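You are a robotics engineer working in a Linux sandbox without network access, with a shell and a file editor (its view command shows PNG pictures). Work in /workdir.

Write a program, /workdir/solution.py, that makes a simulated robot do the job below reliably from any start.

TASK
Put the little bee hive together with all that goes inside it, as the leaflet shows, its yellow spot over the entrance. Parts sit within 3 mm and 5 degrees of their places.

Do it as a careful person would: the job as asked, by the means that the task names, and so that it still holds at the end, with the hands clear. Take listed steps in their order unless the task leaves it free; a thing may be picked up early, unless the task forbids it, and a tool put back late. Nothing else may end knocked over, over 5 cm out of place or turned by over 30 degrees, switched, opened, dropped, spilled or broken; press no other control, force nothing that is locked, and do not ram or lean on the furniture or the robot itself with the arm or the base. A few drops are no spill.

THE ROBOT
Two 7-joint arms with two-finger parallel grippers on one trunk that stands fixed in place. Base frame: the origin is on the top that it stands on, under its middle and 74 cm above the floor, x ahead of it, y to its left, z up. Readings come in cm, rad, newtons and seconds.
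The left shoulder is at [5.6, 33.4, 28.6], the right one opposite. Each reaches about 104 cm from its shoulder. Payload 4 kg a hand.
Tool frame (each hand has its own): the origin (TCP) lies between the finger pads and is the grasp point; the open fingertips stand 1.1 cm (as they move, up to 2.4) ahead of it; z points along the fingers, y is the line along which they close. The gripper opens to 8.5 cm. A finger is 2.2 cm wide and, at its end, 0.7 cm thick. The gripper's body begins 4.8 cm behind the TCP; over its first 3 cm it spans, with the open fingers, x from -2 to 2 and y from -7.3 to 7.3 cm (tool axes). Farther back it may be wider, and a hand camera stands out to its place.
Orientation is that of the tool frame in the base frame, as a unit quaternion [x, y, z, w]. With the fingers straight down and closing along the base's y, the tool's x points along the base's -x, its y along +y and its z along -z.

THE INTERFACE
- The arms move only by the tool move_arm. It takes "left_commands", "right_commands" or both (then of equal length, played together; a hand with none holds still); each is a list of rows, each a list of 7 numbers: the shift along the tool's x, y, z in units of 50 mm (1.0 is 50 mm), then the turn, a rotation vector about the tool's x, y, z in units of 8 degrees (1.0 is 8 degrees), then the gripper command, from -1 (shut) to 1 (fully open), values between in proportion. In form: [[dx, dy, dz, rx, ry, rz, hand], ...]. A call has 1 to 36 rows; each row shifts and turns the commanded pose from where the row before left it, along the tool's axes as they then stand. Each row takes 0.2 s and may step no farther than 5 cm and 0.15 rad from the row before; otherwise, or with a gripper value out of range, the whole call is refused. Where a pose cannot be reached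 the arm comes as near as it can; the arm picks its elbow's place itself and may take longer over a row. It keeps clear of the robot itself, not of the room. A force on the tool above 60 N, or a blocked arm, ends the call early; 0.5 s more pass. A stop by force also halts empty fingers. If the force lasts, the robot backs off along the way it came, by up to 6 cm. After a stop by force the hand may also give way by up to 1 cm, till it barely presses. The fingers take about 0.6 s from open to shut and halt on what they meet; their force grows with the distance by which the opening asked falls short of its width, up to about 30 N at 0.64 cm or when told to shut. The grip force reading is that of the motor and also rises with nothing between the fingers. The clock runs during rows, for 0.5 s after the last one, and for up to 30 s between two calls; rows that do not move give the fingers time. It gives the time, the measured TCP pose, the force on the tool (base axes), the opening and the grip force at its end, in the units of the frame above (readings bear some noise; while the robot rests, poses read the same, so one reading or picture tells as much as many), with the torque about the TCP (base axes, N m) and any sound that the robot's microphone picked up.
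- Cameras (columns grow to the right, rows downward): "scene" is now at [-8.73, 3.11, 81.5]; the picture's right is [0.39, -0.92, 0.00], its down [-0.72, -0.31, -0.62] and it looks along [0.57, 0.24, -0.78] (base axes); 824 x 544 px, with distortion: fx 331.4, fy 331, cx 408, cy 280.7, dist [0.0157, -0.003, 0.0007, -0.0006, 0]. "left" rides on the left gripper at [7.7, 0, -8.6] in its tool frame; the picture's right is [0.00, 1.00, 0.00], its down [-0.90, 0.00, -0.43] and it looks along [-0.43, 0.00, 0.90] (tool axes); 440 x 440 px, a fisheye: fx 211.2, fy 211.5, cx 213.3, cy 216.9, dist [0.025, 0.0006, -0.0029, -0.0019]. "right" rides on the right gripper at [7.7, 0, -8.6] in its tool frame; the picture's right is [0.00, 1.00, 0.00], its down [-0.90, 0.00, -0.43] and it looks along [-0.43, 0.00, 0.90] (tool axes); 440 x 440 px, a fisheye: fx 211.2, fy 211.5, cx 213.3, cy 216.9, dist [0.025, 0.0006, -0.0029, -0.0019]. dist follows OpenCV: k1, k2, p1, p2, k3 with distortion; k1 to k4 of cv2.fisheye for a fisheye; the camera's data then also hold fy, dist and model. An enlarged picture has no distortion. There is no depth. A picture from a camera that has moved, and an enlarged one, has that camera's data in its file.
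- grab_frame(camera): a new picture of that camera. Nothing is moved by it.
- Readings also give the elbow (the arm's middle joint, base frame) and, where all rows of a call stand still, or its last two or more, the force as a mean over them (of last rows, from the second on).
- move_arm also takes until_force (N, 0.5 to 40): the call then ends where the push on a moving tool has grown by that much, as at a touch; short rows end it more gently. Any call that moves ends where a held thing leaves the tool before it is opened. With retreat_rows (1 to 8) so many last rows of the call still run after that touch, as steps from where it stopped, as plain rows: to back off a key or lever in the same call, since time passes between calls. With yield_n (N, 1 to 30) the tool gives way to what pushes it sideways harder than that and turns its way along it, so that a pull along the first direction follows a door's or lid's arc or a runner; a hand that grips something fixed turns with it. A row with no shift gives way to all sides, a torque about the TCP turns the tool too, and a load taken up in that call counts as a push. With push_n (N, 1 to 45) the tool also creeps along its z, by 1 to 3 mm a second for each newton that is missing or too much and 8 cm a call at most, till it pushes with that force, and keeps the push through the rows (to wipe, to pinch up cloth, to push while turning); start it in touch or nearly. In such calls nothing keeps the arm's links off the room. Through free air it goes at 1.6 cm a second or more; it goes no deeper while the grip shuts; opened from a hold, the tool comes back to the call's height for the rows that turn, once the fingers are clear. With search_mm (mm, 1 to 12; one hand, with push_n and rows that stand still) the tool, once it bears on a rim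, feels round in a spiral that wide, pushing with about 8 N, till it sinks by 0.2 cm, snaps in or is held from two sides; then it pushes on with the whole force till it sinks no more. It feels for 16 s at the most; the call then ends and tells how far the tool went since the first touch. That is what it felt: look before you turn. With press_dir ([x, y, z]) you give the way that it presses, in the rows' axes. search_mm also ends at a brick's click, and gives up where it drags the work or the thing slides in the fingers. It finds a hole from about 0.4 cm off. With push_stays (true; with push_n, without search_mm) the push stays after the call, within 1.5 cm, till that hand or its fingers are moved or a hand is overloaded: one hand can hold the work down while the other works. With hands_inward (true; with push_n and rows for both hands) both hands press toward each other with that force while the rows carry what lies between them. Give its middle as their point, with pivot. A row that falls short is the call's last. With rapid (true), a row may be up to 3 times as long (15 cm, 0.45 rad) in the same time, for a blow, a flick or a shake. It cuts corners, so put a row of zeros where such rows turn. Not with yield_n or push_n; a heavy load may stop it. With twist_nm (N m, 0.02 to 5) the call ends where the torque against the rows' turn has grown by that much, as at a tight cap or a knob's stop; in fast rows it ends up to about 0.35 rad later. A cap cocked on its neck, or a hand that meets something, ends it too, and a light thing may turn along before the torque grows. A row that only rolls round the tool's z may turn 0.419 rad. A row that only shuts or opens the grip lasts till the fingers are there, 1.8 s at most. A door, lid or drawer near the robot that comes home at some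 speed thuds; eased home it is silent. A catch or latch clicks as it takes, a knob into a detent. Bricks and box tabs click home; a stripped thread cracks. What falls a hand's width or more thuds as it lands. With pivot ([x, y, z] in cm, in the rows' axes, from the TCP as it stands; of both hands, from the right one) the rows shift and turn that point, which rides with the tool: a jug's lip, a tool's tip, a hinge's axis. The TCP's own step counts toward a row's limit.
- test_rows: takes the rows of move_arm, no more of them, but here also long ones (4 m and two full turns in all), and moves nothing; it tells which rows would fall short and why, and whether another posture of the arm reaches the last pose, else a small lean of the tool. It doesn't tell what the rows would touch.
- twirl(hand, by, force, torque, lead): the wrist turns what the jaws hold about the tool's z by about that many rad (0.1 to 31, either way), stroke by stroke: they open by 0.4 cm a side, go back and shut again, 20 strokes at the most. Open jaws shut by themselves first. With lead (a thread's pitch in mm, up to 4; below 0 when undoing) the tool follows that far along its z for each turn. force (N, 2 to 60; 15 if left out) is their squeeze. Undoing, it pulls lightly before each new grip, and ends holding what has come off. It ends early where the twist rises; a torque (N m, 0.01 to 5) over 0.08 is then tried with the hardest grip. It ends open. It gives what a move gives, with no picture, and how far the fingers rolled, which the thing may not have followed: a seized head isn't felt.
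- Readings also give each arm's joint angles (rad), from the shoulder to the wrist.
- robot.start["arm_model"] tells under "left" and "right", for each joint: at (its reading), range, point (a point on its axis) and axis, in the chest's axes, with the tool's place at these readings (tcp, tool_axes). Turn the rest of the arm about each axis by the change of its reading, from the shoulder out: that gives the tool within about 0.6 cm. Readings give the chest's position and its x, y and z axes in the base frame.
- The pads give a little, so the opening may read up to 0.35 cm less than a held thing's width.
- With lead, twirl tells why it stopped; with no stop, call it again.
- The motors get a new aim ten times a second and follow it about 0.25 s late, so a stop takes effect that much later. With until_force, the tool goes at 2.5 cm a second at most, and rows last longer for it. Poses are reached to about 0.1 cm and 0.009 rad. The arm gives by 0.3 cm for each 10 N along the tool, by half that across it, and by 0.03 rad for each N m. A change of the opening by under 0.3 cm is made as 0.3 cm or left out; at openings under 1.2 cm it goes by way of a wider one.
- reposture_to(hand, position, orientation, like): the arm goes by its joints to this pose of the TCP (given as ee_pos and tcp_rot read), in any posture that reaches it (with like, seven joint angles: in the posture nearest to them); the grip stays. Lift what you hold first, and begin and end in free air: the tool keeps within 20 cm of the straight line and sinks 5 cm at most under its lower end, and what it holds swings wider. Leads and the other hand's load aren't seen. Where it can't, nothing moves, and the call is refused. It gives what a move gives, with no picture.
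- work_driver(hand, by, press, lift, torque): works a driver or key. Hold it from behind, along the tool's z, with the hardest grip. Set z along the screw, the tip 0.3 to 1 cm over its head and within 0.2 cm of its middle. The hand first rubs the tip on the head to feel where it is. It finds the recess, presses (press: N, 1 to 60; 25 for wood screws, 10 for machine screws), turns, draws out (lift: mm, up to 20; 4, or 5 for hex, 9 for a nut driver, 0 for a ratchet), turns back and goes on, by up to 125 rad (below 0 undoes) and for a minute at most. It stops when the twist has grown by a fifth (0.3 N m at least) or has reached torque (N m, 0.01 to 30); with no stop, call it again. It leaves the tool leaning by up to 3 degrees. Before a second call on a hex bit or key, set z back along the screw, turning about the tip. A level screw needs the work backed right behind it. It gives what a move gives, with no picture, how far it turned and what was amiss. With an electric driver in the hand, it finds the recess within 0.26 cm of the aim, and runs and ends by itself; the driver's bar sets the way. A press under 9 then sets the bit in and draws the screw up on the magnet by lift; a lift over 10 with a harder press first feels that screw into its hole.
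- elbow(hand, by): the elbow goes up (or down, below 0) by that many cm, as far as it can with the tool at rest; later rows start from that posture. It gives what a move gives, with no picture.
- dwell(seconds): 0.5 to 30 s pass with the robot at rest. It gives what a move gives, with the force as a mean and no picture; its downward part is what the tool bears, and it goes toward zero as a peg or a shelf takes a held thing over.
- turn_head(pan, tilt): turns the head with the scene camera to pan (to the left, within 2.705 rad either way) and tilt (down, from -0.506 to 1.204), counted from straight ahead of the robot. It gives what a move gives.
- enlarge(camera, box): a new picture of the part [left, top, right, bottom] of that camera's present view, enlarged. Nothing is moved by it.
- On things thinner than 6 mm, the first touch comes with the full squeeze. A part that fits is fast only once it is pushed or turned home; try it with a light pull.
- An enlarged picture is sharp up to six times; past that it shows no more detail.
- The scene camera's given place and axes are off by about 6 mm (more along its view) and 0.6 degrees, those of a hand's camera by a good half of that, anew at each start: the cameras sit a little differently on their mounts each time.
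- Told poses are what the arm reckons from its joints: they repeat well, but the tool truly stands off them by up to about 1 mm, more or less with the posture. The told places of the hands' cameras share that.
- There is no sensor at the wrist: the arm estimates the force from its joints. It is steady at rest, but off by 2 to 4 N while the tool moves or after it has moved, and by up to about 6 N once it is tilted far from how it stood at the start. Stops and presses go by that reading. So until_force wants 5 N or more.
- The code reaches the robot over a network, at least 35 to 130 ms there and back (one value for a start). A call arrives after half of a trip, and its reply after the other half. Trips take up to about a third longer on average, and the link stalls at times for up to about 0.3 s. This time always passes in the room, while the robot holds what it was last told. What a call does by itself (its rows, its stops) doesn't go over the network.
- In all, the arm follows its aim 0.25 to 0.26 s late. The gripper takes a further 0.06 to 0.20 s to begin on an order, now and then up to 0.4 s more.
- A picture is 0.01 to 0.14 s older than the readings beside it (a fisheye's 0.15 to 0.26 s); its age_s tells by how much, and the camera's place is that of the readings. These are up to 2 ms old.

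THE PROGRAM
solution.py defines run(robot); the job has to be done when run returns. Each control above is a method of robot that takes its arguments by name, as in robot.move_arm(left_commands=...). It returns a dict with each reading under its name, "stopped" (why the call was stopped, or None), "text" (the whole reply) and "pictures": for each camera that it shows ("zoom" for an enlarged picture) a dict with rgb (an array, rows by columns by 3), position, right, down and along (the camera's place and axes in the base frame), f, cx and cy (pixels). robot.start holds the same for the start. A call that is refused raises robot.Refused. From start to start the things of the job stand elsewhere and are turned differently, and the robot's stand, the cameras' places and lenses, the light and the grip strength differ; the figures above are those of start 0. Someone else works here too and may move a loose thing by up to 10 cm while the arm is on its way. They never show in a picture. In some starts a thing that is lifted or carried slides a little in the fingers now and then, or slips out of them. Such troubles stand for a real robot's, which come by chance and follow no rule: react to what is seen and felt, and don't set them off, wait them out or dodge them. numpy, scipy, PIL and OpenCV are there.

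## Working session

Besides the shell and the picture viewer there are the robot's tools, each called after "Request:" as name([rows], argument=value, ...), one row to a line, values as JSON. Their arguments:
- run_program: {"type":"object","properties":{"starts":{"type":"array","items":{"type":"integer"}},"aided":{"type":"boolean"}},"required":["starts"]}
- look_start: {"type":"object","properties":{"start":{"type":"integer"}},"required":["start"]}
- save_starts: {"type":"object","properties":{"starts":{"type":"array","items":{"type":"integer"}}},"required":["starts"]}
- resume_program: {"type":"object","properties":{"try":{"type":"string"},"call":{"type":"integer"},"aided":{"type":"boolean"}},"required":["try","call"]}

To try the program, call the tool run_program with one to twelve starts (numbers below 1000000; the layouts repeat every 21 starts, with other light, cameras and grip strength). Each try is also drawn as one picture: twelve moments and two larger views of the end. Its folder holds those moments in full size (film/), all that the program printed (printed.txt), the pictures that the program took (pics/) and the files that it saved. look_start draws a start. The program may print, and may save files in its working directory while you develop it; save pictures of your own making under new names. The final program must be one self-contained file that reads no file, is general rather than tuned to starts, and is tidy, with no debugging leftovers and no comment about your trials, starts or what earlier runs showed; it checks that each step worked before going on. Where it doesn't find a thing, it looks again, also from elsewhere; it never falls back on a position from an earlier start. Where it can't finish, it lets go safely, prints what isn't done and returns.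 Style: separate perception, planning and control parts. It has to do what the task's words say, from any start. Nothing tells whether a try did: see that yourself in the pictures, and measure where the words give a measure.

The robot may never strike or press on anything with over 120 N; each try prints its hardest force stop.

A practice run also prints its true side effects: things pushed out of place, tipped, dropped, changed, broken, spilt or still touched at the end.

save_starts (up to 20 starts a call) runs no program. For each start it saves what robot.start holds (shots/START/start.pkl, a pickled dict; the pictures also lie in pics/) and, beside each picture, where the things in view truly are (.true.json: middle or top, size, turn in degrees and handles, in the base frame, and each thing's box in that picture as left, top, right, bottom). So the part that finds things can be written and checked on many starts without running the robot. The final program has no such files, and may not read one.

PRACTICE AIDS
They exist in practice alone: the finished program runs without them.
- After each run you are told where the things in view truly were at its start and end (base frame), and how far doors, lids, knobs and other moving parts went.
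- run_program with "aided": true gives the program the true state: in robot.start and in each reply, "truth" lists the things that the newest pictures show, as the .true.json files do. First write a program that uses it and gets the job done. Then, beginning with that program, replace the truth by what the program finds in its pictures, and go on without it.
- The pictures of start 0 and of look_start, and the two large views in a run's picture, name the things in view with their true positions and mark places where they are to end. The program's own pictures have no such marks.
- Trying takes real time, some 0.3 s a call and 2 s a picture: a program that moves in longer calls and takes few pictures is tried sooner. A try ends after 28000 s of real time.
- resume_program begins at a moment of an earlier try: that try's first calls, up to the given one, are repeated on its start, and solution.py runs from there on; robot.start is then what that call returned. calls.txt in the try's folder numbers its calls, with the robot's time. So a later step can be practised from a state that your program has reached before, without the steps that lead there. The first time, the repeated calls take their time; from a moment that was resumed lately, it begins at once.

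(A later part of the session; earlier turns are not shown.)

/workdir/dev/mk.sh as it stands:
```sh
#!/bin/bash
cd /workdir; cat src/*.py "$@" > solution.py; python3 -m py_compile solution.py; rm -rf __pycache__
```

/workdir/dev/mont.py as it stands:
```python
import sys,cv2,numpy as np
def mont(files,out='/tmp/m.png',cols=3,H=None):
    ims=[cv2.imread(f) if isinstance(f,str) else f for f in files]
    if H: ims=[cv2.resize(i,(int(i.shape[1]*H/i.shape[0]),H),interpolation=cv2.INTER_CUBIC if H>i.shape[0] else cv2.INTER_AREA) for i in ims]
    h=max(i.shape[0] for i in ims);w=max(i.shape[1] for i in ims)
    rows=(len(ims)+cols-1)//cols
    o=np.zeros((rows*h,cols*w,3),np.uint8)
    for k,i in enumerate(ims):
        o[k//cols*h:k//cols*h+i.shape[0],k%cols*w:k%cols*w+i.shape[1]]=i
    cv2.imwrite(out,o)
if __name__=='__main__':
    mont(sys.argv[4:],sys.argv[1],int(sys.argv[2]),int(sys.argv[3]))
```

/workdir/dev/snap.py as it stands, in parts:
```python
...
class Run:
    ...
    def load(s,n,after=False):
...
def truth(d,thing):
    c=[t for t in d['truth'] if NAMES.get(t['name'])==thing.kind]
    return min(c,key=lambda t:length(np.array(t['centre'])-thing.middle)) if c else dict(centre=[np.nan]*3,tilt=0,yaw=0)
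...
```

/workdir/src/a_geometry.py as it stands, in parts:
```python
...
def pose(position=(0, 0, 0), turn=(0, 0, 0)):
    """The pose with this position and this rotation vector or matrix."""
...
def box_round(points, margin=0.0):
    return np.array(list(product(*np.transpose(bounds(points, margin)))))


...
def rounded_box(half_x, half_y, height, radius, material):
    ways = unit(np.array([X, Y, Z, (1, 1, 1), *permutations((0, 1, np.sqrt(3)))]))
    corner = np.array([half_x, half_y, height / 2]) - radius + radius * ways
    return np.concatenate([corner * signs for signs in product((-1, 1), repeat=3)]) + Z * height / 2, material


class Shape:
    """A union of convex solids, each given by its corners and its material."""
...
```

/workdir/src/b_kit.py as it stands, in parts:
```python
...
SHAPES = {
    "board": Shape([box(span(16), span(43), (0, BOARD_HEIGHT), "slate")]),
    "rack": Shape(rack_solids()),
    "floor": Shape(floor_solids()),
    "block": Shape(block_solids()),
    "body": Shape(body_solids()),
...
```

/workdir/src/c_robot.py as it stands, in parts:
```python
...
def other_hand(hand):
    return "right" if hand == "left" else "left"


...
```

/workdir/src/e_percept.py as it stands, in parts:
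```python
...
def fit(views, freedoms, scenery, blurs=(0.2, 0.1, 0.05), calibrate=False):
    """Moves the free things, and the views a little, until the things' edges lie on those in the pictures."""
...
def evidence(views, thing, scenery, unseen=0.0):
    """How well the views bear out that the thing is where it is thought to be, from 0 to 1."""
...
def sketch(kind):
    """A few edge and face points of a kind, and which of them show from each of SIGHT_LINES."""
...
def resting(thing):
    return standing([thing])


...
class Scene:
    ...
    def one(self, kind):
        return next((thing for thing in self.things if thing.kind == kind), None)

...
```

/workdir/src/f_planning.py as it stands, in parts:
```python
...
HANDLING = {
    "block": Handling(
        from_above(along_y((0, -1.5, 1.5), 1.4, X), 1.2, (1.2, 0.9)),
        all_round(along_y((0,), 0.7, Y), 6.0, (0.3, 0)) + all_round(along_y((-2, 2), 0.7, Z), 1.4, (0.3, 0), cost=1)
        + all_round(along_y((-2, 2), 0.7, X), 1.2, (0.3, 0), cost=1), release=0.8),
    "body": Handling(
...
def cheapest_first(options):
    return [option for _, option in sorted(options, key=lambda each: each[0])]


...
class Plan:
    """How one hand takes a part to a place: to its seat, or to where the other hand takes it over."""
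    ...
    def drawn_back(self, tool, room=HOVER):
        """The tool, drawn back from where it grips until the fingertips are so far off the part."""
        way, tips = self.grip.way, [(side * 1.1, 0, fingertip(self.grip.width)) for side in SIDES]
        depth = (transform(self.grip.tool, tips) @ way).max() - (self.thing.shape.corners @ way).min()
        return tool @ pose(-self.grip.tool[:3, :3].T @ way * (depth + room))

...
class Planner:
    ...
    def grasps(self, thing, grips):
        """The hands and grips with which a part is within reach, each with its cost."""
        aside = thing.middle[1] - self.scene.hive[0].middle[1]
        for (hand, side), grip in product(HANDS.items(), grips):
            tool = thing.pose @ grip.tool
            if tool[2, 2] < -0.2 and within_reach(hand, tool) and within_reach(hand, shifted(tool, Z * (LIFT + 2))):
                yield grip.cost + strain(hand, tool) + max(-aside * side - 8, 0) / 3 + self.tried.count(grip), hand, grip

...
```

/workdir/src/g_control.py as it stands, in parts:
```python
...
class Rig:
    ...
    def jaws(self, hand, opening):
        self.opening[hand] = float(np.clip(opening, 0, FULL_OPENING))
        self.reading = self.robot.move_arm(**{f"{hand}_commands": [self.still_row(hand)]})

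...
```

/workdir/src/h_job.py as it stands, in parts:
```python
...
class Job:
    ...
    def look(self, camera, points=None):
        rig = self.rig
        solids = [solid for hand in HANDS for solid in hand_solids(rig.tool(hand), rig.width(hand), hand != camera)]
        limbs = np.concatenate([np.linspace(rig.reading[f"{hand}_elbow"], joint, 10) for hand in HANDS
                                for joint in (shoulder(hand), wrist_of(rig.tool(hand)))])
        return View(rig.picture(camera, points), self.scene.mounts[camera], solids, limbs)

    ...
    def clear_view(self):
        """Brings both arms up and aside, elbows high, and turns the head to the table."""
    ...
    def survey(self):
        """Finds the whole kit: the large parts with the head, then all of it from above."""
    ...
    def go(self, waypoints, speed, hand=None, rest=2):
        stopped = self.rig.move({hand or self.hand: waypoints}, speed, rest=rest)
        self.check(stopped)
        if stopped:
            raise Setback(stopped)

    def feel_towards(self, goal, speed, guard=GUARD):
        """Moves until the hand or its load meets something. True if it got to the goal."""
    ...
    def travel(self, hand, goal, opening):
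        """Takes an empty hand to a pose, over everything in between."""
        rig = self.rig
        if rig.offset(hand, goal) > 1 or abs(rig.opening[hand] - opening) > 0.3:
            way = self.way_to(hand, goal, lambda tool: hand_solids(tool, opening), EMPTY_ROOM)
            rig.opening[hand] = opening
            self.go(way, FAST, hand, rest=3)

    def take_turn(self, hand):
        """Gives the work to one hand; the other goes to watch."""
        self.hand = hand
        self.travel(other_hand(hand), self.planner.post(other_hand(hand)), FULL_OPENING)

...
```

```bash
cd /workdir; sed -n 330,630p src/e_percept*; cat dev/tail.py
```

```text
        return poses[np.argsort(-scores)[:np.clip((scores > 0.7 * scores.max()).sum(), 3000, 24000)]]

    def best(self, poses, slack, count, apart=0.0):
        """The best poses, each some way off the better ones."""
        scores = self.scores(poses, slack)
        poses = poses[np.argsort(-scores)[:count * 60 if apart else count]]
        marks = poses[:, :3] @ np.c_[self.shape.middle + self.shape.radius * np.c_[X, Y].T, (1, 1)].T
        kept, left = [], np.ones(len(poses), bool)
        while apart and left.any() and len(kept) < count:
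            kept.append(left.argmax())
            left &= np.linalg.norm(marks - marks[kept[-1]], axis=1).max(1) > apart
        return poses[kept] if apart else poses

    def around(self, poses, shifts, turns):
        """Each pose with every shift and every turn about the thing's middle."""
        middles = poses[:, :3, :3] @ self.shape.middle + poses[:, :3, 3]
        result = np.tile(np.eye(4), (len(poses), len(turns), len(shifts), 1, 1))
        matrices = Rotation.from_rotvec(turns).as_matrix() @ poses[:, None, :3, :3]
        result[..., :3, :3] = matrices[:, :, None]
        result[..., :3, 3] = (middles[:, None] - matrices @ self.shape.middle)[:, :, None] + shifts
        return result.reshape(-1, 4, 4)

    def narrow(self, poses, reach, axes=(X, Y, Z), count=1):
        """The best poses within reach of the given ones, shifted along two axes and turned about a third."""
        while reach > 0.25:
            step = reach / 3
            shifts = np.array([a * axes[0] + b * axes[1] for a, b in product(steps(reach, step), repeat=2)])
            turns = np.outer(steps(reach, step) / max(self.shape.radius, 3), axes[2])
            turns = np.zeros((1, 3)) if self.kind in ROUND and abs(poses[0, :3, 2] @ axes[2]) > 0.9 else turns
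            poses = self.best(self.around(poses, shifts, turns), step, count, apart=reach)
            reach = step
        return poses

    def standing_in(self, area, height):
        """Likely poses of the thing, upright at this height within an area."""
        spots = grid(area, self.step).reshape(-1, 2)
        feet = np.c_[spots, np.full(len(spots), height + 0.3)]
        for shape, frame in self.solids if self.kind != "board" else ():
            feet = feet[shape.solid_at(transform(inverse(frame), feet)) < 0]
        poses = self.around(np.eye(4)[None], feet - 0.3 * Z, self.headings)
        poses = self.best(self.likely(poses), self.step, 14, apart=1.5 * self.step)
        return self.narrow(poses, self.step, count=6)

    def dropped(self, turns, spots, ground, corner):
        """For each turn and spot, the pose in which the thing first touches a map of heights."""
        probes = self.shape.skin[::len(self.shape.skin) // 60 + 1]
        points = (np.concatenate([self.shape.corners, probes]) - self.shape.middle) @ turns.transpose(0, 2, 1)
        poses = np.tile(np.eye(4), (len(turns), len(spots), 1, 1))
        for k, (turn, some) in enumerate(zip(turns, points)):
            cells = np.clip((spots[:, None] + some[:, :2] - corner) / CELL + 0.5, 0, np.array(ground.shape) - 1).astype(int)
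            poses[k, :, :3, :3] = turn
            poses[k, :, :3, 3] = np.c_[spots, (ground[cells[..., 0], cells[..., 1]] - some[:, 2]).max(1)] \
                - turn @ self.shape.middle
        return poses.reshape(-1, 4, 4)

    def jostle(self, poses, reach, count):
        """Improves poses by random shifts and turns that grow smaller, and keeps the best."""
        random = np.random.default_rng(0)
        while reach > 0.25:
            trials = np.repeat(poses[:, None], 160, 1)
            middles = trials[:, 1:, :3, :3] @ self.shape.middle + trials[:, 1:, :3, 3]
            shifts, turns = random.normal(0, reach / 2.5, (2, 159, 3)) * random.uniform(0.3, 1.2, (159, 1))
            trials[:, 1:, :3, :3] = Rotation.from_rotvec(1.5 * turns / self.shape.radius).as_matrix() @ trials[:, 1:, :3, :3]
            trials[:, 1:, :3, 3] = middles + shifts - trials[:, 1:, :3, :3] @ self.shape.middle
            scores = np.array([self.scores(group, reach / 2) for group in trials])
            order = np.argsort(-scores.max(1))[:max(count, int(0.75 * len(poses)))]
            poses, reach = trials[order, scores.argmax(1)[order]], 0.8 * reach
        return poses[:count]

    def fallen_in(self, area, supports):
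        """Likely poses of the thing after a fall within an area, any way up, on or against the supports."""
        low, high = bounds(np.array(area), self.shape.radius)
        tops = heights(supports, grid((low, high), CELL)).astype(np.float32)
        grounds = tops, cv2.erode(tops, np.ones((5, 5)))
        flat = np.array([pose(turn=heading)[:3, :3] @ lie[:3, :3] for lie in self.shape.lies for heading in self.headings])
        turns = np.concatenate([flat, Rotation.random(500, 0).as_matrix()])
        spots = grid(area, self.step).reshape(-1, 2)
        promise = np.max([self.scores(self.dropped(turn[None], spots, ground, low), 2 * self.step)
                          for turn in turns[::23] for ground in grounds], 0)
        spots = spots[np.argsort(-promise)[:90]]
        poses = np.concatenate([self.likely(self.dropped(turns, spots, ground, low)) for ground in grounds])
        poses = self.jostle(self.best(poses, self.step, 50, apart=1.5 * self.step), 1.5 * self.step, 4)
        flips = Rotation.create_group("O").as_rotvec() @ poses[0, :3, :3].T
        return [*poses, *self.jostle(self.around(poses[:1], np.zeros((1, 3)), flips), self.step, 8)]


def overlaps(thing, scenery):
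    """Whether a thing would reach into another or into the leaflet's room."""
    solids = solids_of(other for other in without(scenery, thing) if not (thing.kind in ROUND and other.kind == "crown"))
    solids += [(KEEP_OUT, other.pose) for other in scenery if other.kind == "board"]
    return thing.kind != "board" and gap(solids_of([thing]), solids, 0) < -0.3


def choose(views, thing, poses, freedom_of, scenery, along=(), habit=0.0):
    """Fits the thing from each pose, leaves it at the best and returns the evidence; habit favours the first."""
    others = [other for freedom in along for other in freedom.things]
    before, results = [other.pose for other in others], []
    for start in poses:
        thing.pose = start
        fit(views, [freedom_of(thing), *along], scenery)
        score = evidence(views, thing, scenery) * (0.4 if overlaps(thing, scenery) else 1)
        results.append((score + habit * (not results), score, thing.pose, [other.pose for other in others],
                        [view.wobble for view in views]))
        for other, frame in zip(others, before):
            other.pose = frame
    _, score, thing.pose, frames, wobbles = max(results, key=lambda result: result[0])
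    for other, frame in zip(others, frames):
        other.pose = frame
    for view, wobble in zip(views, wobbles):
        view.wobble = wobble
    return score


def without(things, *left_out):
    return [thing for thing in things if thing not in left_out]


def resting(thing):
    return standing([thing])


def relocate(views, thing, scenery, reach, freedom_of=resting, axes=(X, Y, Z), along=()):
    """Looks for the thing near where it is thought to be. Returns the evidence."""
    found = Search(views, thing.kind, without(scenery, thing)).narrow(thing.pose[None], reach, axes, count=2)
    return choose(views, thing, [thing.pose, *found], freedom_of, scenery, along, habit=0.06)


def find(views, thing, scenery, area):
    """Looks for the thing standing upright anywhere in an area. Returns the evidence for the best guess."""
    height = {"board": 0.0, "plug": BOARD_HEIGHT + 0.2}.get(thing.kind, BOARD_HEIGHT)
    poses = Search(views, thing.kind, without(scenery, thing)).standing_in(area, height)
    return choose(views, thing, poses, resting, scenery)


def find_fallen(views, thing, scenery, area, guesses):
    """Looks for the thing any way up, in an area and near some poses. False, and nothing changes, if in vain."""
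    before, others = thing.pose, without(scenery, thing)
    search = Search(views, thing.kind, others)
    poses = [*guesses, *search.jostle(np.array(guesses), 1.5, 2), *search.standing_in(area, BOARD_HEIGHT)[:3],
             *search.fallen_in(area, solids_of(others))]
    if choose(views, thing, poses, unbound, scenery) < SURE + 0.05:
        thing.pose = before
        return False
    relabel(thing)
    lay_flat(thing)
    return True


def lay_flat(thing):
    """Puts a thing that lies on the board, as nearly as can be seen, exactly onto it."""
    thing.settled = False
    for lie in thing.shape.lies:
        up = thing.pose[:3, :3] @ lie[2, :3]
        rise = transform(lie, thing.shape.middle)[2] + BOARD_HEIGHT - thing.middle[2]
        if up[2] > np.cos(min(0.3 / thing.shape.radius, 0.1)) and abs(rise) < 0.15:
            thing.pose, thing.settled = shifted(turned(thing.pose, np.cross(up, Z), thing.middle), Z * rise), True


def relabel(thing):
    """Of the poses in which a symmetrical part looks the same, gives it the plainest."""
    frame = thing.pose
    if thing.kind in ROUND:
        level = abs(frame[2, 2]) > 0.95
        spin = np.arctan2(frame[1, 0], frame[1, 1]) if level else np.arctan2(frame[2, 1], -frame[2, 0])
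        thing.pose = frame @ pose(turn=-Z * spin)
    elif thing.kind in ("fondant", "excluder") and frame[2, 2] < 0:
        thing.pose = turned(frame, frame[:3, 1] * np.pi, thing.middle)


# ------------------------------------------------------------------------ the scene

CERTAIN, SURE, DOUBTFUL = 0.6, 0.45, 0.3  # evidence
LANDMARKS = ("body", "feeder", "floor", "roof")
KIT = (*LANDMARKS, "board", "fondant", "frame", "frame", "frame", "frame", "excluder", "crown", "block", "plug", "cork")


class Scene:
    """Where the things are and how the cameras sit, as the pictures have shown."""

    def __init__(self):
        self.things, self.hive = [], []
        self.mounts = {"scene": Mount(0.0007), **{hand: Mount(0.002) for hand in HANDS}}

    def one(self, kind):
        return next((thing for thing in self.things if thing.kind == kind), None)

    @property
    def corners(self):
        return np.concatenate([thing.corners for thing in self.things])

    @property
    def loose(self):
        return [thing for thing in without(self.things, *self.hive) if thing.kind not in FIXTURES]

    def area(self, point=(0, 0), reach=1000.0):
        """The part of the board, and of the table beside and behind it, that lies within reach of a point."""
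        low, high = bounds(self.one("board").corners[:, :2], 5)
        low[0] += 5
        middle = np.clip(point[:2], low, high)
        return np.maximum(low, middle - reach), np.minimum(high, middle + reach)

    def missing(self, kinds):
        known = [thing.kind for thing in self.things]
        return [kind for k, kind in enumerate(kinds) if kinds[:k + 1].count(kind) > known.count(kind)]

    def discover(self, views, kinds, area):
        """Looks for those of the kinds that are not yet known."""
        for kind in self.missing(kinds):
            thing = Thing(kind, np.eye(4))
            least = SURE if kind in (*LANDMARKS, "board") else CERTAIN
            if find(views, thing, [*self.things, thing], self.area() if self.one("board") else area) > least:
                self.things.append(thing)
                if kind == "board":
                    thing.pose = thing.pose @ pose(turn=Z * np.pi * (thing.pose[0, 0] < 0))
                    self.things.append(Thing("rack", thing.pose))

    def calibrate(self, head, hands):
        """Sets the cameras' mounts right by the things that all of them see."""
        before = {thing: thing.middle for thing in self.things}
        self.things = [thing for thing in self.things if relocate(hands, thing, self.things, 4) > DOUBTFUL]
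        if self.things:
            shift = np.median([thing.middle - before[thing] for thing in self.things], 0)
            head.mount.error = inverse(head.told) @ shifted(head.told @ head.mount.error, shift)
            self.refine([head, *hands], (0.4, 0.25, 0.12, 0.06))

    def refine(self, views, blurs=(0.12, 0.06, 0.04)):
        fit(views, [resting(thing) for thing in self.things], self.things, blurs, calibrate=True)
        for thing in self.things:
            relabel(thing)

    def confirm(self, views, thing):
        """Measures a loose thing anew. False, and nothing changes, if it isn't near its place."""
        before = thing.pose
        if relocate(views, thing, self.things, 1.5, resting if thing.settled else unbound) < SURE:
            thing.pose = before
            return False
        relabel(thing)
        return True

    def recover(self, views, thing, area, guesses):
        """Looks in an area for a thing, any way up, and for what it has upset. False if it isn't found."""
        upset = [other for other in without(self.loose, thing) if evidence(views, other, self.things, unseen=1.0) < DOUBTFUL]
        if not find_fallen(views, thing, without(self.things, *upset), area, guesses):
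            return False
        while upset:
            other = upset.pop()
            find_fallen(views, other, without(self.things, *upset), self.area(other.middle, 13), [other.pose])
        return True

    def let_fall(self, thing):
        """Takes it that a part which has slipped out went straight down."""
        others = solids_of(without(self.things, thing))
        while thing.corners[:, 2].min() > 0.5 and gap([(thing.shape, shifted(thing.pose, -0.3 * Z))], others, 0) > -0.1:
            thing.pose = shifted(thing.pose, -0.3 * Z)

    def take_in(self, thing, seat):
        """Counts a part as one with the hive from now on, level and at the height of its seat."""
        local = inverse(seat) @ thing.pose
        thing.pose = seat @ pose(transform(local, thing.shape.middle) * (1, 1, 0), Z * np.arctan2(local[1, 0], local[0, 0]))
        self.hive.append(thing)

    def hive_evidence(self, views):
        scores = [evidence(views, thing, self.things, None) for thing in self.hive if thing.shape.radius > 10]
        return max([score for score in scores if score is not None] or [SURE])

    def trace_hive(self, views):
        """Follows the hive as a whole if it has been moved."""
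        marker = self.one("body") if self.one("body") in self.hive else self.hive[0]
        before, places = marker.pose, [inverse(marker.pose) @ thing.pose for thing in self.hive]
        search = Search(views, marker.kind, without(self.things, *self.hive))
        results = []
        for start in (before, *search.standing_in(self.area(marker.middle, 13), before[2, 3])):
            for thing, place in zip(self.hive, places):
                thing.pose = start @ place
            fit(views, [standing(self.hive)], self.things)
            results.append((self.hive_evidence(views) - 0.03 * angle_between(before, marker.pose), marker.pose))
        score, best = max(results, key=lambda result: result[0])
        for thing, place in zip(self.hive, places):
            thing.pose = (best if score > SURE else before) @ place
        return score > SURE

    def refresh(self, views):
        """Follows whatever the views show to have been set down elsewhere."""
        for thing in self.loose:
            before = thing.pose
            if thing.settled and evidence(views, thing, self.things, unseen=1.0) < DOUBTFUL \
                    and find(views, thing, self.things, self.area(thing.middle, 13)) < CERTAIN:
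                thing.pose = before
        if self.hive_evidence(views) < SURE:
            self.trace_hive(views)

    def measure(self, views, thing, tool=None):
        """Measures a part, held by a tool or let go, together with the hive. False if either isn't seen."""
        fit(views, [standing(self.hive)], self.things)
        if self.hive_evidence(views) < SURE and not self.trace_hive(views) and self.hive_evidence(views) < DOUBTFUL:
            return False
        freedom_of = unbound if tool is None else lambda thing: gripped(thing, tool)
        axes = (X, Z, Y) if tool is None else tool[:3, [0, 2, 1]].T
        return relocate(views, thing, self.things, 1.5, freedom_of, axes, [standing(self.hive)]) > SURE - 0.05


# ---- development harness
import pickle, time, traceback, zlib
np.set_printoptions(precision=2, suppress=True, linewidth=200)
NAMES = {'hive floor':'floor','entrance block':'block','hive body':'body','queen excluder':'excluder','wax frame':'frame','frame feeder':'feeder','fondant block':'fondant','crown board':'crown','feed hole cork':'cork','queen cell plug':'plug','hive roof':'roof'}
class D: armed=False; todo=0; noplan=0; log=None; t=0; truth=[]; snaps=[]; notes=[]; job=None; pics=0; depth=0
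def L(*a):
    print('%6.1f'%D.t, *a, file=D.log, flush=True)
def NOTE(*a):
    L('!!',*a); D.notes.append('%.0f '%D.t+' '.join(map(str,a))[:110])
class Proxy:
    def __init__(s,r): s._r=r; s.start=r.start; s.Refused=r.Refused
    def __getattr__(s,n):
        f=getattr(s._r,n)
        def g(**k):
            if n=='move_arm' and D.armed and not k.get('until_force'):
                key=D.job.hand+'_commands';rows=[list(x) for x in k[key]];D.armed=False
                c=int(D.rs.uniform(.05,1)*len(rows));shut=rows[0][6];op=min(1,2*(D.job.held.grip.width+1.5)/8.5-1)
                rows=rows[:c]+[x[:6]+[op] for x in rows[c:c+2]];rows=rows[:34]
                f(**{key:rows+[[0]*6+[op]]});r=f(**{key:[[0]*6+[shut]]});r['stopped']='the held thing left the tool (injected)'
                D.t=r['time_s'];NOTE('INJECT',D.job.held.thing.kind,c,'at',r[D.job.hand+'_ee_pos']);return r
            r=f(**k); D.t=r.get('time_s',D.t)
            if n in('grab_frame','enlarge'): D.pics+=1
            if 'truth' in r: D.truth=r['truth']
            if r.get('stopped'): L('   stop:',r['stopped'][:90],[r[h+'_ft_force'] for h in HANDS if h+'_commands' in k])
            for l in r.get('text','').split('\n'):
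                if 'heard' in l: NOTE(l)
            return r
        return g
def TR(thing):
    c=[t for t in D.truth if NAMES.get(t['name'])==thing.kind]
    if not c: return '-'
    t=min(c,key=lambda t:length(np.array(t['centre'])-thing.middle))
    return 'true %s y%s t%s err %s'%(t['centre'],t['yaw'],t['tilt'],thing.middle-t['centre'])
def PS(thing): return '%s %s %s'%(thing.kind,thing.middle,np.degrees(turn_of(thing.pose)).round(1))
_vi=View.__init__
def vi(s,picture,mount,solids,limbs):
    _vi(s,picture,mount,solids,limbs); r=D.job.rig
    s.meta=dict(pic={k:v for k,v in picture.items() if k!='rgb'},crc=zlib.crc32(np.ascontiguousarray(picture['rgb']).tobytes()),cam=[c for c,m in D.job.scene.mounts.items() if m is mount][0],limbs=limbs,tools={h:r.tool(h) for h in HANDS},widths={h:r.width(h) for h in HANDS})
View.__init__=vi
def wrap_scene(name):
    f=getattr(Scene,name)
    def g(s,views,*a):
        thing=a[0] if a and isinstance(a[0],Thing) else None
        snap=dict(name=name,t=D.t,views=[v.meta for v in views],mounts={c:m.error.copy() for c,m in s.mounts.items()},settled=[t.settled for t in s.things],things=[(t.kind,t.pose.copy()) for t in s.things],hive=[s.things.index(t) for t in s.hive],thing=s.things.index(thing) if thing else None,args=a[1:] if thing else a,truth=D.truth)
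        before=[t.pose.copy() for t in s.things];t0=time.process_time()
        r=f(s,views,*a); dt=time.process_time()-t0
        snap['after']=[(t.kind,t.pose.copy()) for t in s.things];snap['result']=r;D.snaps.append(snap);n=len(D.snaps)-1
        if thing:
            b=before[s.things.index(thing)]
            L('  #%d'%n,name,r,PS(thing),'moved',thing.middle-transform(b,thing.shape.middle),'ev %.2f'%evidence(views,thing,s.things),[round(evidence([v],thing,s.things),2) for v in views],'hive %.2f'%s.hive_evidence(views) if name=='measure' else '',TR(thing),'cpu %.1f'%dt)
        elif name=='trace_hive': NOTE('#%d trace_hive'%n,r,s.hive[0].middle-transform(before[s.things.index(s.hive[0])],s.hive[0].shape.middle))
        elif name=='refresh': L('  #%d refresh'%n,'cpu %.1f'%dt,np.array([evidence(views,t,s.things,9) for t in s.things]))
        else: L('  #%d'%n,name,len(s.things),'cpu %.1f'%dt)
        return r
    setattr(Scene,name,g)
for n in('discover','confirm','recover','trace_hive','refresh','measure'): wrap_scene(n)
def wrap(cls,name,pre=None,post=None):
    f=getattr(cls,name)
    def g(s,*a,**k):
        if pre: pre(s,*a,**k)
        try: r=f(s,*a,**k)
        except (Setback,Impasse) as e:
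            if not hasattr(e,'seen'): e.seen=1; NOTE(type(e).__name__,name,e)
            raise
        if post: post(s,r,*a,**k)
        return r
    setattr(cls,name,g)
def MS(plan,h=0):
    sh,ti,tu=miss_of(plan.thing,plan.seat(h)); return '%s tilt %.1f turn %.1f'%(sh,np.degrees(ti),np.degrees(tu))
def TRM(plan):
    g=lambda th:min([t for t in D.truth if NAMES.get(t['name'])==th.kind] or [dict(centre=[np.nan]*3)],key=lambda t:length(np.array(t['centre'])-th.middle))['centre']
    return np.array(g(plan.thing))-g(plan.base)-(transform(plan.seat(),plan.thing.shape.middle)-plan.base.middle)
wrap(Job,'__init__',pre=lambda s,r:setattr(D,'job',s))
wrap(Job,'survey',post=lambda s,r:[L(' ',PS(t),TR(t)) for t in s.scene.things])
wrap(Job,'build_in',pre=lambda s,st:(L('=====',st.kind),SAVE()))
LR=lambda t:np.degrees(lean_and_roll(t))[[0,1,3]].round()
wrap(Planner,'plan',post=lambda s,p,*a:NOTE('no plan') if not p else L(' plan',p.hand,LR(p.grasp),LR(p.tool()),'w',p.grip.width,'open',p.opening,*(('TAKER',p.tool()[:3,3],LR(p.seat()@p.taker.grip.tool),LR(p.taker.tool())) if p.taker else ())))
wrap(Job,'grasp',post=lambda s,r,p:L(' grasped',s.rig.width(s.hand),s.rig.reading[s.hand+'_grasp_force'],'F',s.rig.force(s.hand)))
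wrap(Job,'feel_towards',post=lambda s,r,g,*a:L('   feel',r,s.rig.tool(s.hand)[:3,3]-g[:3,3],'F',s.rig.force(s.hand)))
wrap(Rig,'settle',post=lambda s,r,h,g,*a:L('   settle',s.tool(h)[:3,3]-g[:3,3],'%.3f'%angle_between(s.tool(h),g)))
def offs(s,r,w,sp,hand=None,**k):
    h=hand or s.hand;o=s.rig.offset(h,w[-1])
    if o>.6: NOTE('SHORT go',h,s.rig.tool(h)[:3,3]-w[-1][:3,3],'%.2f'%o)
wrap(Job,'go',post=offs)
wrap(Job,'measure',post=lambda s,r,p,*a:None if a else L('   held miss',MS(p),'true',TRM(p)))
wrap(Job,'align',post=lambda s,r,p:L(' align',r))
wrap(Job,'centre',post=lambda s,r,p,h:L(' centre',r))
wrap(Job,'lower',post=lambda s,r,p,*a:L(' lower',r) if r else NOTE('lower failed',p.thing.kind,MS(p)))
wrap(Job,'insert',post=lambda s,r,p:L(' inspect',MS(p),'true',TRM(p)) if seated(p.thing,p.seat()) else NOTE('unseated',p.thing.kind,MS(p)))
wrap(Job,'hand_over',post=lambda s,r,*a:NOTE('handed over',r.thing.kind))
wrap(Job,'search',post=lambda s,r,t,*a:NOTE('found',PS(t),TR(t)[-22:]))
for n in('put_down','back_off','search','carry','let_go','hand_over','pick'): wrap(Job,n,pre=lambda s,*a,n=n:L(' >',n))
def SAVE(): pickle.dump(D.snaps,open('snaps.pkl','wb'))
import os,re
START=int(re.findall(r'start(\d+)',os.getcwd())[-1]) if 'start' in os.getcwd() else 0
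D.rs=np.random.default_rng(START)
if 1000<=START<9000:
    ATTEMPTS=10
    _carry,_build,_plan=Job.carry,Job.build_in,Planner.plan
    def carry(s,goal):
        D.armed=D.todo>0;D.todo-=1
        try: _carry(s,goal)
        finally: D.armed=False
    def plan(s,*a):
        p=_plan(s,*a);D.noplan+=not p
        if D.noplan>1: raise Impasse('no plan twice')
        return p
    def build(s,st):
        D.todo=int(D.rs.uniform()<TORTURE.get(st.kind,0));D.noplan=0;n=len(s.scene.hive);th=s.planner.next_part(st)
        try: _build(s,st)
        except Impasse:
            NOTE('SKIP',st.kind)
            if st.kind in('body','feeder','crown') or s.held or gap(solids_of([th]),solids_of(s.scene.hive),1)<.3 and th.middle[2]>8: raise
            if st.kind=='frame': th.kind='wasted';SHAPES['wasted']=SHAPES['frame']
    Job.carry,Job.build_in,Planner.plan=carry,build,plan
    TORTURE=dict(block=1,body=.5,excluder=.5,frame=.4,feeder=1,fondant=1,crown=1,cork=1,plug=1,roof=1)
_run=run
def run(robot):
    D.log=open('log.txt','w'); 
    try: _run(Proxy(robot))
    except Exception: L(traceback.format_exc()); print(traceback.format_exc()[-700:])
    SAVE(); print('t %.0f pics %d cpu %.0f'%(D.t,D.pics,time.process_time())); print('\n'.join([n for n in D.notes if not re.search('heard|slipped out|SHORT',n)][:(40 if START>=1000 else 12)]))
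```

```bash
cd /workdir; cat dev/snap.py; ls runs | tail -5; ls runs/014*; ls dev
```

```text
import sys,time,glob,pickle,zlib,os
sys.path.insert(0,'/workdir/dev')
exec(''.join(open(f).read() for f in sorted(glob.glob('/workdir/src/*.py'))))
from mont import mont
np.set_printoptions(precision=2,suppress=True,linewidth=190)
NAMES = {'hive floor':'floor','entrance block':'block','hive body':'body','queen excluder':'excluder','wax frame':'frame','frame feeder':'feeder','fondant block':'fondant','crown board':'crown','feed hole cork':'cork','queen cell plug':'plug','hive roof':'roof'}
class Run:
    def __init__(s,name):
        s.dir='/workdir/runs/'+name;s.snaps=pickle.load(open(s.dir+'/snaps.pkl','rb'));f=s.dir+'/crc.pkl'
        if not os.path.exists(f): pickle.dump({zlib.crc32(np.ascontiguousarray(cv2.imread(p)[...,::-1]).tobytes()):p for p in glob.glob(s.dir+'/pics/*.png')},open(f,'wb'))
        s.crc=pickle.load(open(f,'rb'))
    def load(s,n,after=False):
        d=s.snaps[n];sc=Scene();sc.things=[Thing(k,p.copy()) for k,p in d['after' if after else 'things']];sc.hive=[sc.things[i] for i in d['hive']]
        for t,v in zip(sc.things,d.get('settled',())): t.settled=v
        for c,e in d['mounts'].items(): sc.mounts[c].error=e.copy()
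        V=[]
        for m in d['views']:
            pic=dict(m['pic'],rgb=np.ascontiguousarray(cv2.imread(s.crc[m['crc']])[...,::-1]))
            V.append(View(pic,sc.mounts[m['cam']],[x for h in HANDS for x in hand_solids(m['tools'][h],m['widths'][h],h!=m['cam'])],m['limbs']));V[-1].meta=m
        return sc,V,(sc.things[d['thing']] if d['thing'] is not None else None),d
def truth(d,thing):
    c=[t for t in d['truth'] if NAMES.get(t['name'])==thing.kind]
    return min(c,key=lambda t:length(np.array(t['centre'])-thing.middle)) if c else dict(centre=[np.nan]*3,tilt=0,yaw=0)
def draw(view,things,scenery,scale=1,crop=None):
    im=cv2.resize(view.rgb[...,::-1],None,fx=scale,fy=scale,interpolation=cv2.INTER_CUBIC)
    for k,t in enumerate(things):
        P,_=view.edges_of(t,scenery)
        for u in (view.project(P)+.5)*scale-.5: cv2.circle(im,tuple((u*16).round().astype(int)),12,(255,0,255) if k==0 else (255,255,0),-1,cv2.LINE_AA,4)
    if crop:
        u=view.project(things[0].middle)*scale;r=int(max(view.scale(things[0].middle)*things[0].shape.radius*crop*scale,30))
        im=cv2.getRectSubPix(im,(2*r,2*r),tuple(map(float,u)))
    return im
def show(run,ns,out='/tmp/m.png',crop=1.3,H=400,cols=3):
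    R=Run(run);ims=[]
    for n in ns:
        sc,V,t,d=R.load(n,True)
        ims+=[draw(v,[t]+without(sc.hive,t),sc.things,2,crop) for v in V]
    mont(ims,out,cols,H)
if __name__=='__main__': show(sys.argv[1],list(map(int,sys.argv[2:])))
015_start1016
016_start2
016_start3
016_start4
016_start6
runs/014_start4:
calls.txt
crc.pkl
film
film.png
log.txt
pics
printed.txt
snaps.pkl
solution.py

runs/014_start5:
calls.txt
crc.pkl
film
film.png
log.txt
pics
printed.txt
snaps.pkl
solution.py

runs/014_start6:
calls.txt
crc.pkl
film
film.png
log.txt
pics
printed.txt
snaps.pkl
solution.py

runs/014_start7:
calls.txt
crc.pkl
film
film.png
log.txt
pics
printed.txt
snaps.pkl
solution.py
col1.py
e1.py
e2.py
e3.py
e4.py
e5.py
e6.py
e7.py
e8.py
fit1.py
fit2.py
fit3.py
geo.py
kin0.py
lib0.py
lib1.py
lint.py
mk.sh
mont.py
o1.py
o2.py
p1.py
p2.py
p3.py
plan1.py
plan2.py
plan3.py
plan4.py
plan5.py
pmodel.py
snap.py
state.pkl
state_old.pkl
sub.py
tail.py
```

```bash
cd /workdir; export OMP_NUM_THREADS=1; cat > /tmp/f1.py <<'E'
exec(open('/workdir/dev/snap.py').read().split("if __name__")[0])
for hw,rad in ((1.6,.3),(1.56,.3),(1.52,.3)):
    SHAPES['fondant']=Shape([rounded_box(4.45,hw,6.8,rad,'white')]); sketch.cache_clear()
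    print('== hw',hw,rad)
    for run in ('014_start4','014_start5','014_start6','014_start7'):
        R=Run(run);out=[]
        for n,d in enumerate(R.snaps):
            if d['thing'] is not None and d['things'][d['thing']][0]=='fondant':
                sc,V,t,d=R.load(n)
                tool=d['args'][0] if d['args'] else None
                r=getattr(sc,d['name'])(V,t,*d['args'])
                tr=truth(d,t); fe=sc.one('feeder'); ft=truth(d,fe)
                e=t.middle-tr['centre']
                if d['name']=='measure': e=e-(fe.middle-ft['centre'])
                e=t.pose[:3,:3].T@e
                out.append('%s%s ev%.2f ey%+.2f lean%+.1f/%.1f'%(d['name'][0],'H' if tool is not None else ' ',evidence(V,t,sc.things),e[1],np.degrees(t.pose[2,1]),tr['tilt']))
        print(run,' | '.join(out))
E
python3 /tmp/f1.py
```

```text
== hw 1.6 0.3
014_start4 c  ev0.97 ey+0.09 lean-0.0/0.0 | c  ev0.96 ey+0.11 lean-0.0/0.0 | mH ev0.83 ey+0.05 lean-1.5/0.0 | mH ev0.76 ey+0.10 lean-0.6/1.0 | mH ev0.83 ey+0.04 lean+0.8/1.0 | m  ev0.73 ey-0.01 lean-1.1/0.0
014_start5 c  ev0.94 ey-0.03 lean+0.0/0.0 | c  ev0.90 ey-0.04 lean+0.0/0.0 | mH ev0.77 ey-0.03 lean+0.9/0.0 | mH ev0.86 ey-0.12 lean+0.4/1.0 | mH ev0.81 ey-0.04 lean-0.2/2.0 | m  ev0.76 ey-0.06 lean-2.6/0.0
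014_start6 c  ev0.94 ey+0.05 lean-0.0/0.0 | c  ev0.91 ey+0.07 lean-0.0/0.0 | mH ev0.75 ey-0.01 lean-2.1/0.0 | mH ev0.75 ey-0.02 lean-0.2/2.0 | mH ev0.65 ey+0.03 lean+0.9/2.0 | m  ev0.83 ey-0.05 lean-0.9/0.0
014_start7 c  ev0.95 ey+0.18 lean-0.0/0.0 | c  ev0.93 ey+0.19 lean-0.0/0.0 | mH ev0.76 ey-0.03 lean-1.7/1.0 | mH ev0.76 ey+0.02 lean-0.8/1.0 | mH ev0.78 ey-0.01 lean+0.6/2.0 | m  ev0.74 ey-0.09 lean-1.5/0.0
== hw 1.56 0.3
014_start4 c  ev0.89 ey+0.08 lean-0.0/0.0 | c  ev0.87 ey+0.10 lean+0.0/0.0 | mH ev0.86 ey+0.05 lean-1.0/0.0 | mH ev0.83 ey+0.10 lean+0.2/1.0 | mH ev0.89 ey+0.02 lean+0.7/1.0 | m  ev0.79 ey+0.04 lean+0.1/0.0
014_start5 c  ev0.86 ey-0.03 lean+0.0/0.0 | c  ev0.77 ey-0.04 lean+0.0/0.0 | mH ev0.84 ey-0.05 lean+0.8/0.0 | mH ev0.86 ey-0.12 lean-0.1/1.0 | mH ev0.86 ey+0.00 lean-0.4/2.0 | m  ev0.69 ey-0.10 lean-1.7/0.0
014_start6 c  ev0.88 ey+0.04 lean-0.0/0.0 | c  ev0.82 ey+0.05 lean-0.0/0.0 | mH ev0.80 ey-0.00 lean-1.4/0.0 | mH ev0.77 ey+0.00 lean+0.5/2.0 | mH ev0.72 ey+0.01 lean+1.0/2.0 | m  ev0.88 ey-0.04 lean-0.6/0.0
014_start7 c  ev0.88 ey+0.18 lean-0.0/0.0 | c  ev0.87 ey+0.17 lean-0.0/0.0 | mH ev0.83 ey-0.03 lean-1.1/1.0 | mH ev0.80 ey+0.01 lean+0.2/1.0 | mH ev0.86 ey-0.02 lean+0.7/2.0 | m  ev0.80 ey-0.06 lean-0.5/0.0
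== hw 1.52 0.3
014_start4 c  ev0.77 ey+0.07 lean+0.0/0.0 | c  ev0.78 ey+0.08 lean+0.0/0.0 | mH ev0.93 ey+0.02 lean-0.2/0.0 | mH ev0.89 ey+0.09 lean+0.8/1.0 | mH ev0.87 ey+0.01 lean+0.6/1.0 | m  ev0.76 ey+0.09 lean+1.3/0.0
014_start5 c  ev0.85 ey-0.11 lean+0.0/0.0 | c  ev0.85 ey-0.14 lean+0.0/0.0 | mH ev0.92 ey-0.06 lean+0.2/0.0 | mH ev0.92 ey-0.09 lean-1.0/1.0 | mH ev0.89 ey+0.02 lean-0.3/2.0 | m  ev0.85 ey-0.11 lean+0.8/0.0
014_start6 c  ev0.76 ey+0.01 lean-0.0/0.0 | c  ev0.72 ey+0.01 lean-0.0/0.0 | mH ev0.84 ey-0.01 lean-0.8/0.0 | mH ev0.82 ey-0.02 lean+1.3/2.0 | mH ev0.72 ey-0.01 lean+1.0/2.0 | m  ev0.77 ey-0.01 lean+0.2/0.0
014_start7 c  ev0.75 ey+0.16 lean-0.0/0.0 | c  ev0.77 ey+0.14 lean-0.0/0.0 | mH ev0.90 ey-0.04 lean-0.5/1.0 | mH ev0.88 ey+0.01 lean+0.7/1.0 | mH ev0.86 ey-0.03 lean+0.8/2.0 | m  ev0.77 ey-0.02 lean+0.3/0.0
```

```bash
cd /workdir; export OMP_NUM_THREADS=1; cat > /tmp/f2.py <<'E'
exec(open('/workdir/dev/snap.py').read().split("if __name__")[0])
for run in ('014_start4','014_start5'):
    R=Run(run);last=None
    for n,d in enumerate(R.snaps):
        for t in d['truth']:
            if 'fondant' in t['name']:
                s=str({k:v for k,v in t.items() if k not in('centre','yaw','tilt','box','boxes','top')})
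                if s!=last: print(run,n,t);last=s
E
python3 /tmp/f2.py; grep -h -A12 '===== fondant' runs/014_start*/log.txt | grep grasped; grep -n -i -B1 -A6 'fondant' runs/014_start4/calls.txt | head -20
```

```text
014_start4 0 {'name': 'fondant block', 'centre': [68.0, 5.5, 4.3], 'size': [3.2, 8.9, 6.8], 'yaw': 90.0, 'tilt': 0, 'foot_top_z': [0.9, 7.7]}
014_start4 73 {'name': 'fondant block', 'centre': [51.8, 23.9, 20.3], 'size': [3.2, 8.9, 6.8], 'yaw': 90.0, 'tilt': 0, 'foot_top_z': [16.9, 23.7]}
014_start4 74 {'name': 'fondant block', 'centre': [51.8, 24.1, 18.6], 'size': [3.2, 8.9, 6.8], 'yaw': 90.0, 'tilt': 1, 'foot_top_z': [15.1, 22.0]}
014_start4 75 {'name': 'fondant block', 'centre': [51.8, 24.1, 13.0], 'size': [3.2, 8.9, 6.8], 'yaw': 90.0, 'tilt': 1, 'foot_top_z': [9.6, 16.5]}
014_start4 76 {'name': 'fondant block', 'centre': [52.1, 24.0, 10.7], 'size': [3.2, 8.9, 6.8], 'yaw': 89.0, 'tilt': 0, 'foot_top_z': [7.3, 14.1]}
014_start5 0 {'name': 'fondant block', 'centre': [68.0, 0.5, 4.3], 'size': [3.2, 8.9, 6.8], 'yaw': 90.0, 'tilt': 0, 'foot_top_z': [0.9, 7.7]}
014_start5 63 {'name': 'fondant block', 'centre': [52.0, 18.8, 20.4], 'size': [3.2, 8.9, 6.8], 'yaw': 90.0, 'tilt': 0, 'foot_top_z': [17.0, 23.8]}
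014_start5 64 {'name': 'fondant block', 'centre': [52.1, 19.1, 18.5], 'size': [3.2, 8.9, 6.8], 'yaw': 89.0, 'tilt': 1, 'foot_top_z': [15.1, 21.9]}
014_start5 65 {'name': 'fondant block', 'centre': [52.0, 19.1, 13.0], 'size': [3.2, 8.9, 6.8], 'yaw': 90.0, 'tilt': 2, 'foot_top_z': [9.5, 16.5]}
014_start5 66 {'name': 'fondant block', 'centre': [52.0, 19.1, 10.7], 'size': [3.2, 8.9, 6.8], 'yaw': 89.0, 'tilt': 0, 'foot_top_z': [7.3, 14.1]}
 546.8  grasped 3.09 6.8 F [-0.4  1.8  3. ]
 425.1  grasped 3.04 10.9 F [-1.  -0.2  0.6]
 435.1  grasped 3.05 10.0 F [ 1.2 -0.4  0.7]
 415.0  grasped 3.04 8.8 F [0.5 0.6 1.9]
```

```bash
cd /workdir; cat > /tmp/exp_tail.py <<'E'

import os,re
START=int(re.findall(r'start(\d+)',os.getcwd())[-1])
def run(robot):
    np.set_printoptions(precision=2, suppress=True, linewidth=200)
    job=Job(robot);job.clear_view();job.survey()
    sc,rig=job.scene,job.rig
    th=sc.one('fondant')
    cands=cheapest_first((c,Plan(th,h,g,sc.one('board'))) for c,h,g in job.planner.grasps(th,HANDLING['fondant'].grips))
    plan=next(filter(job.planner.can_take,cands))
    job.take_turn(plan.hand);job.travel(job.hand,plan.drawn_back(plan.grasp),plan.opening)
    def width(tag):
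        V=[job.look(job.hand,box_round(th.corners,2)),job.look('scene',box_round(th.corners,3)),job.look(other_hand(job.hand),box_round(th.corners,3))]
        keep,p0=SHAPES['fondant'],th.pose;out=[]
        for hw in (1.64,1.6,1.56,1.52,1.48,1.42,1.35,1.25):
            SHAPES['fondant']=Shape([rounded_box(4.45,hw,6.8,.3,'white')]);th.pose=p0
            fit(V,[resting(th)],sc.things);out.append(evidence(V,th,sc.things))
        SHAPES['fondant']=keep;th.pose=p0;fit(V,[resting(th)],sc.things)
        print(tag,np.array(out))
    width('before')
    job.go([plan.drawn_back(plan.grasp)],1.5,rest=0);job.feel_towards(plan.grasp,.5)
    for asks in ((3.6,3.28,2.97),(3.47,3.16,2.85),(3.2,2.5),(0,)):
        for a in asks:
            rig.jaws(job.hand,a);print('  ask',a,rig.width(job.hand),rig.reading[job.hand+'_grasp_force'],end=';')
        rig.reading=robot.dwell(seconds=2);print(' then',rig.width(job.hand),rig.reading[job.hand+'_grasp_force'])
        width('held')
        rig.jaws(job.hand,plan.opening);rig.reading=robot.dwell(seconds=2)
        width('free')
        if asks[-1]==2.85 and START%2==0: break
    job.go([plan.drawn_back(plan.grasp)],1.5)
    width('after')
E
dev/mk.sh /tmp/exp_tail.py
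```

```text
(no output)
```

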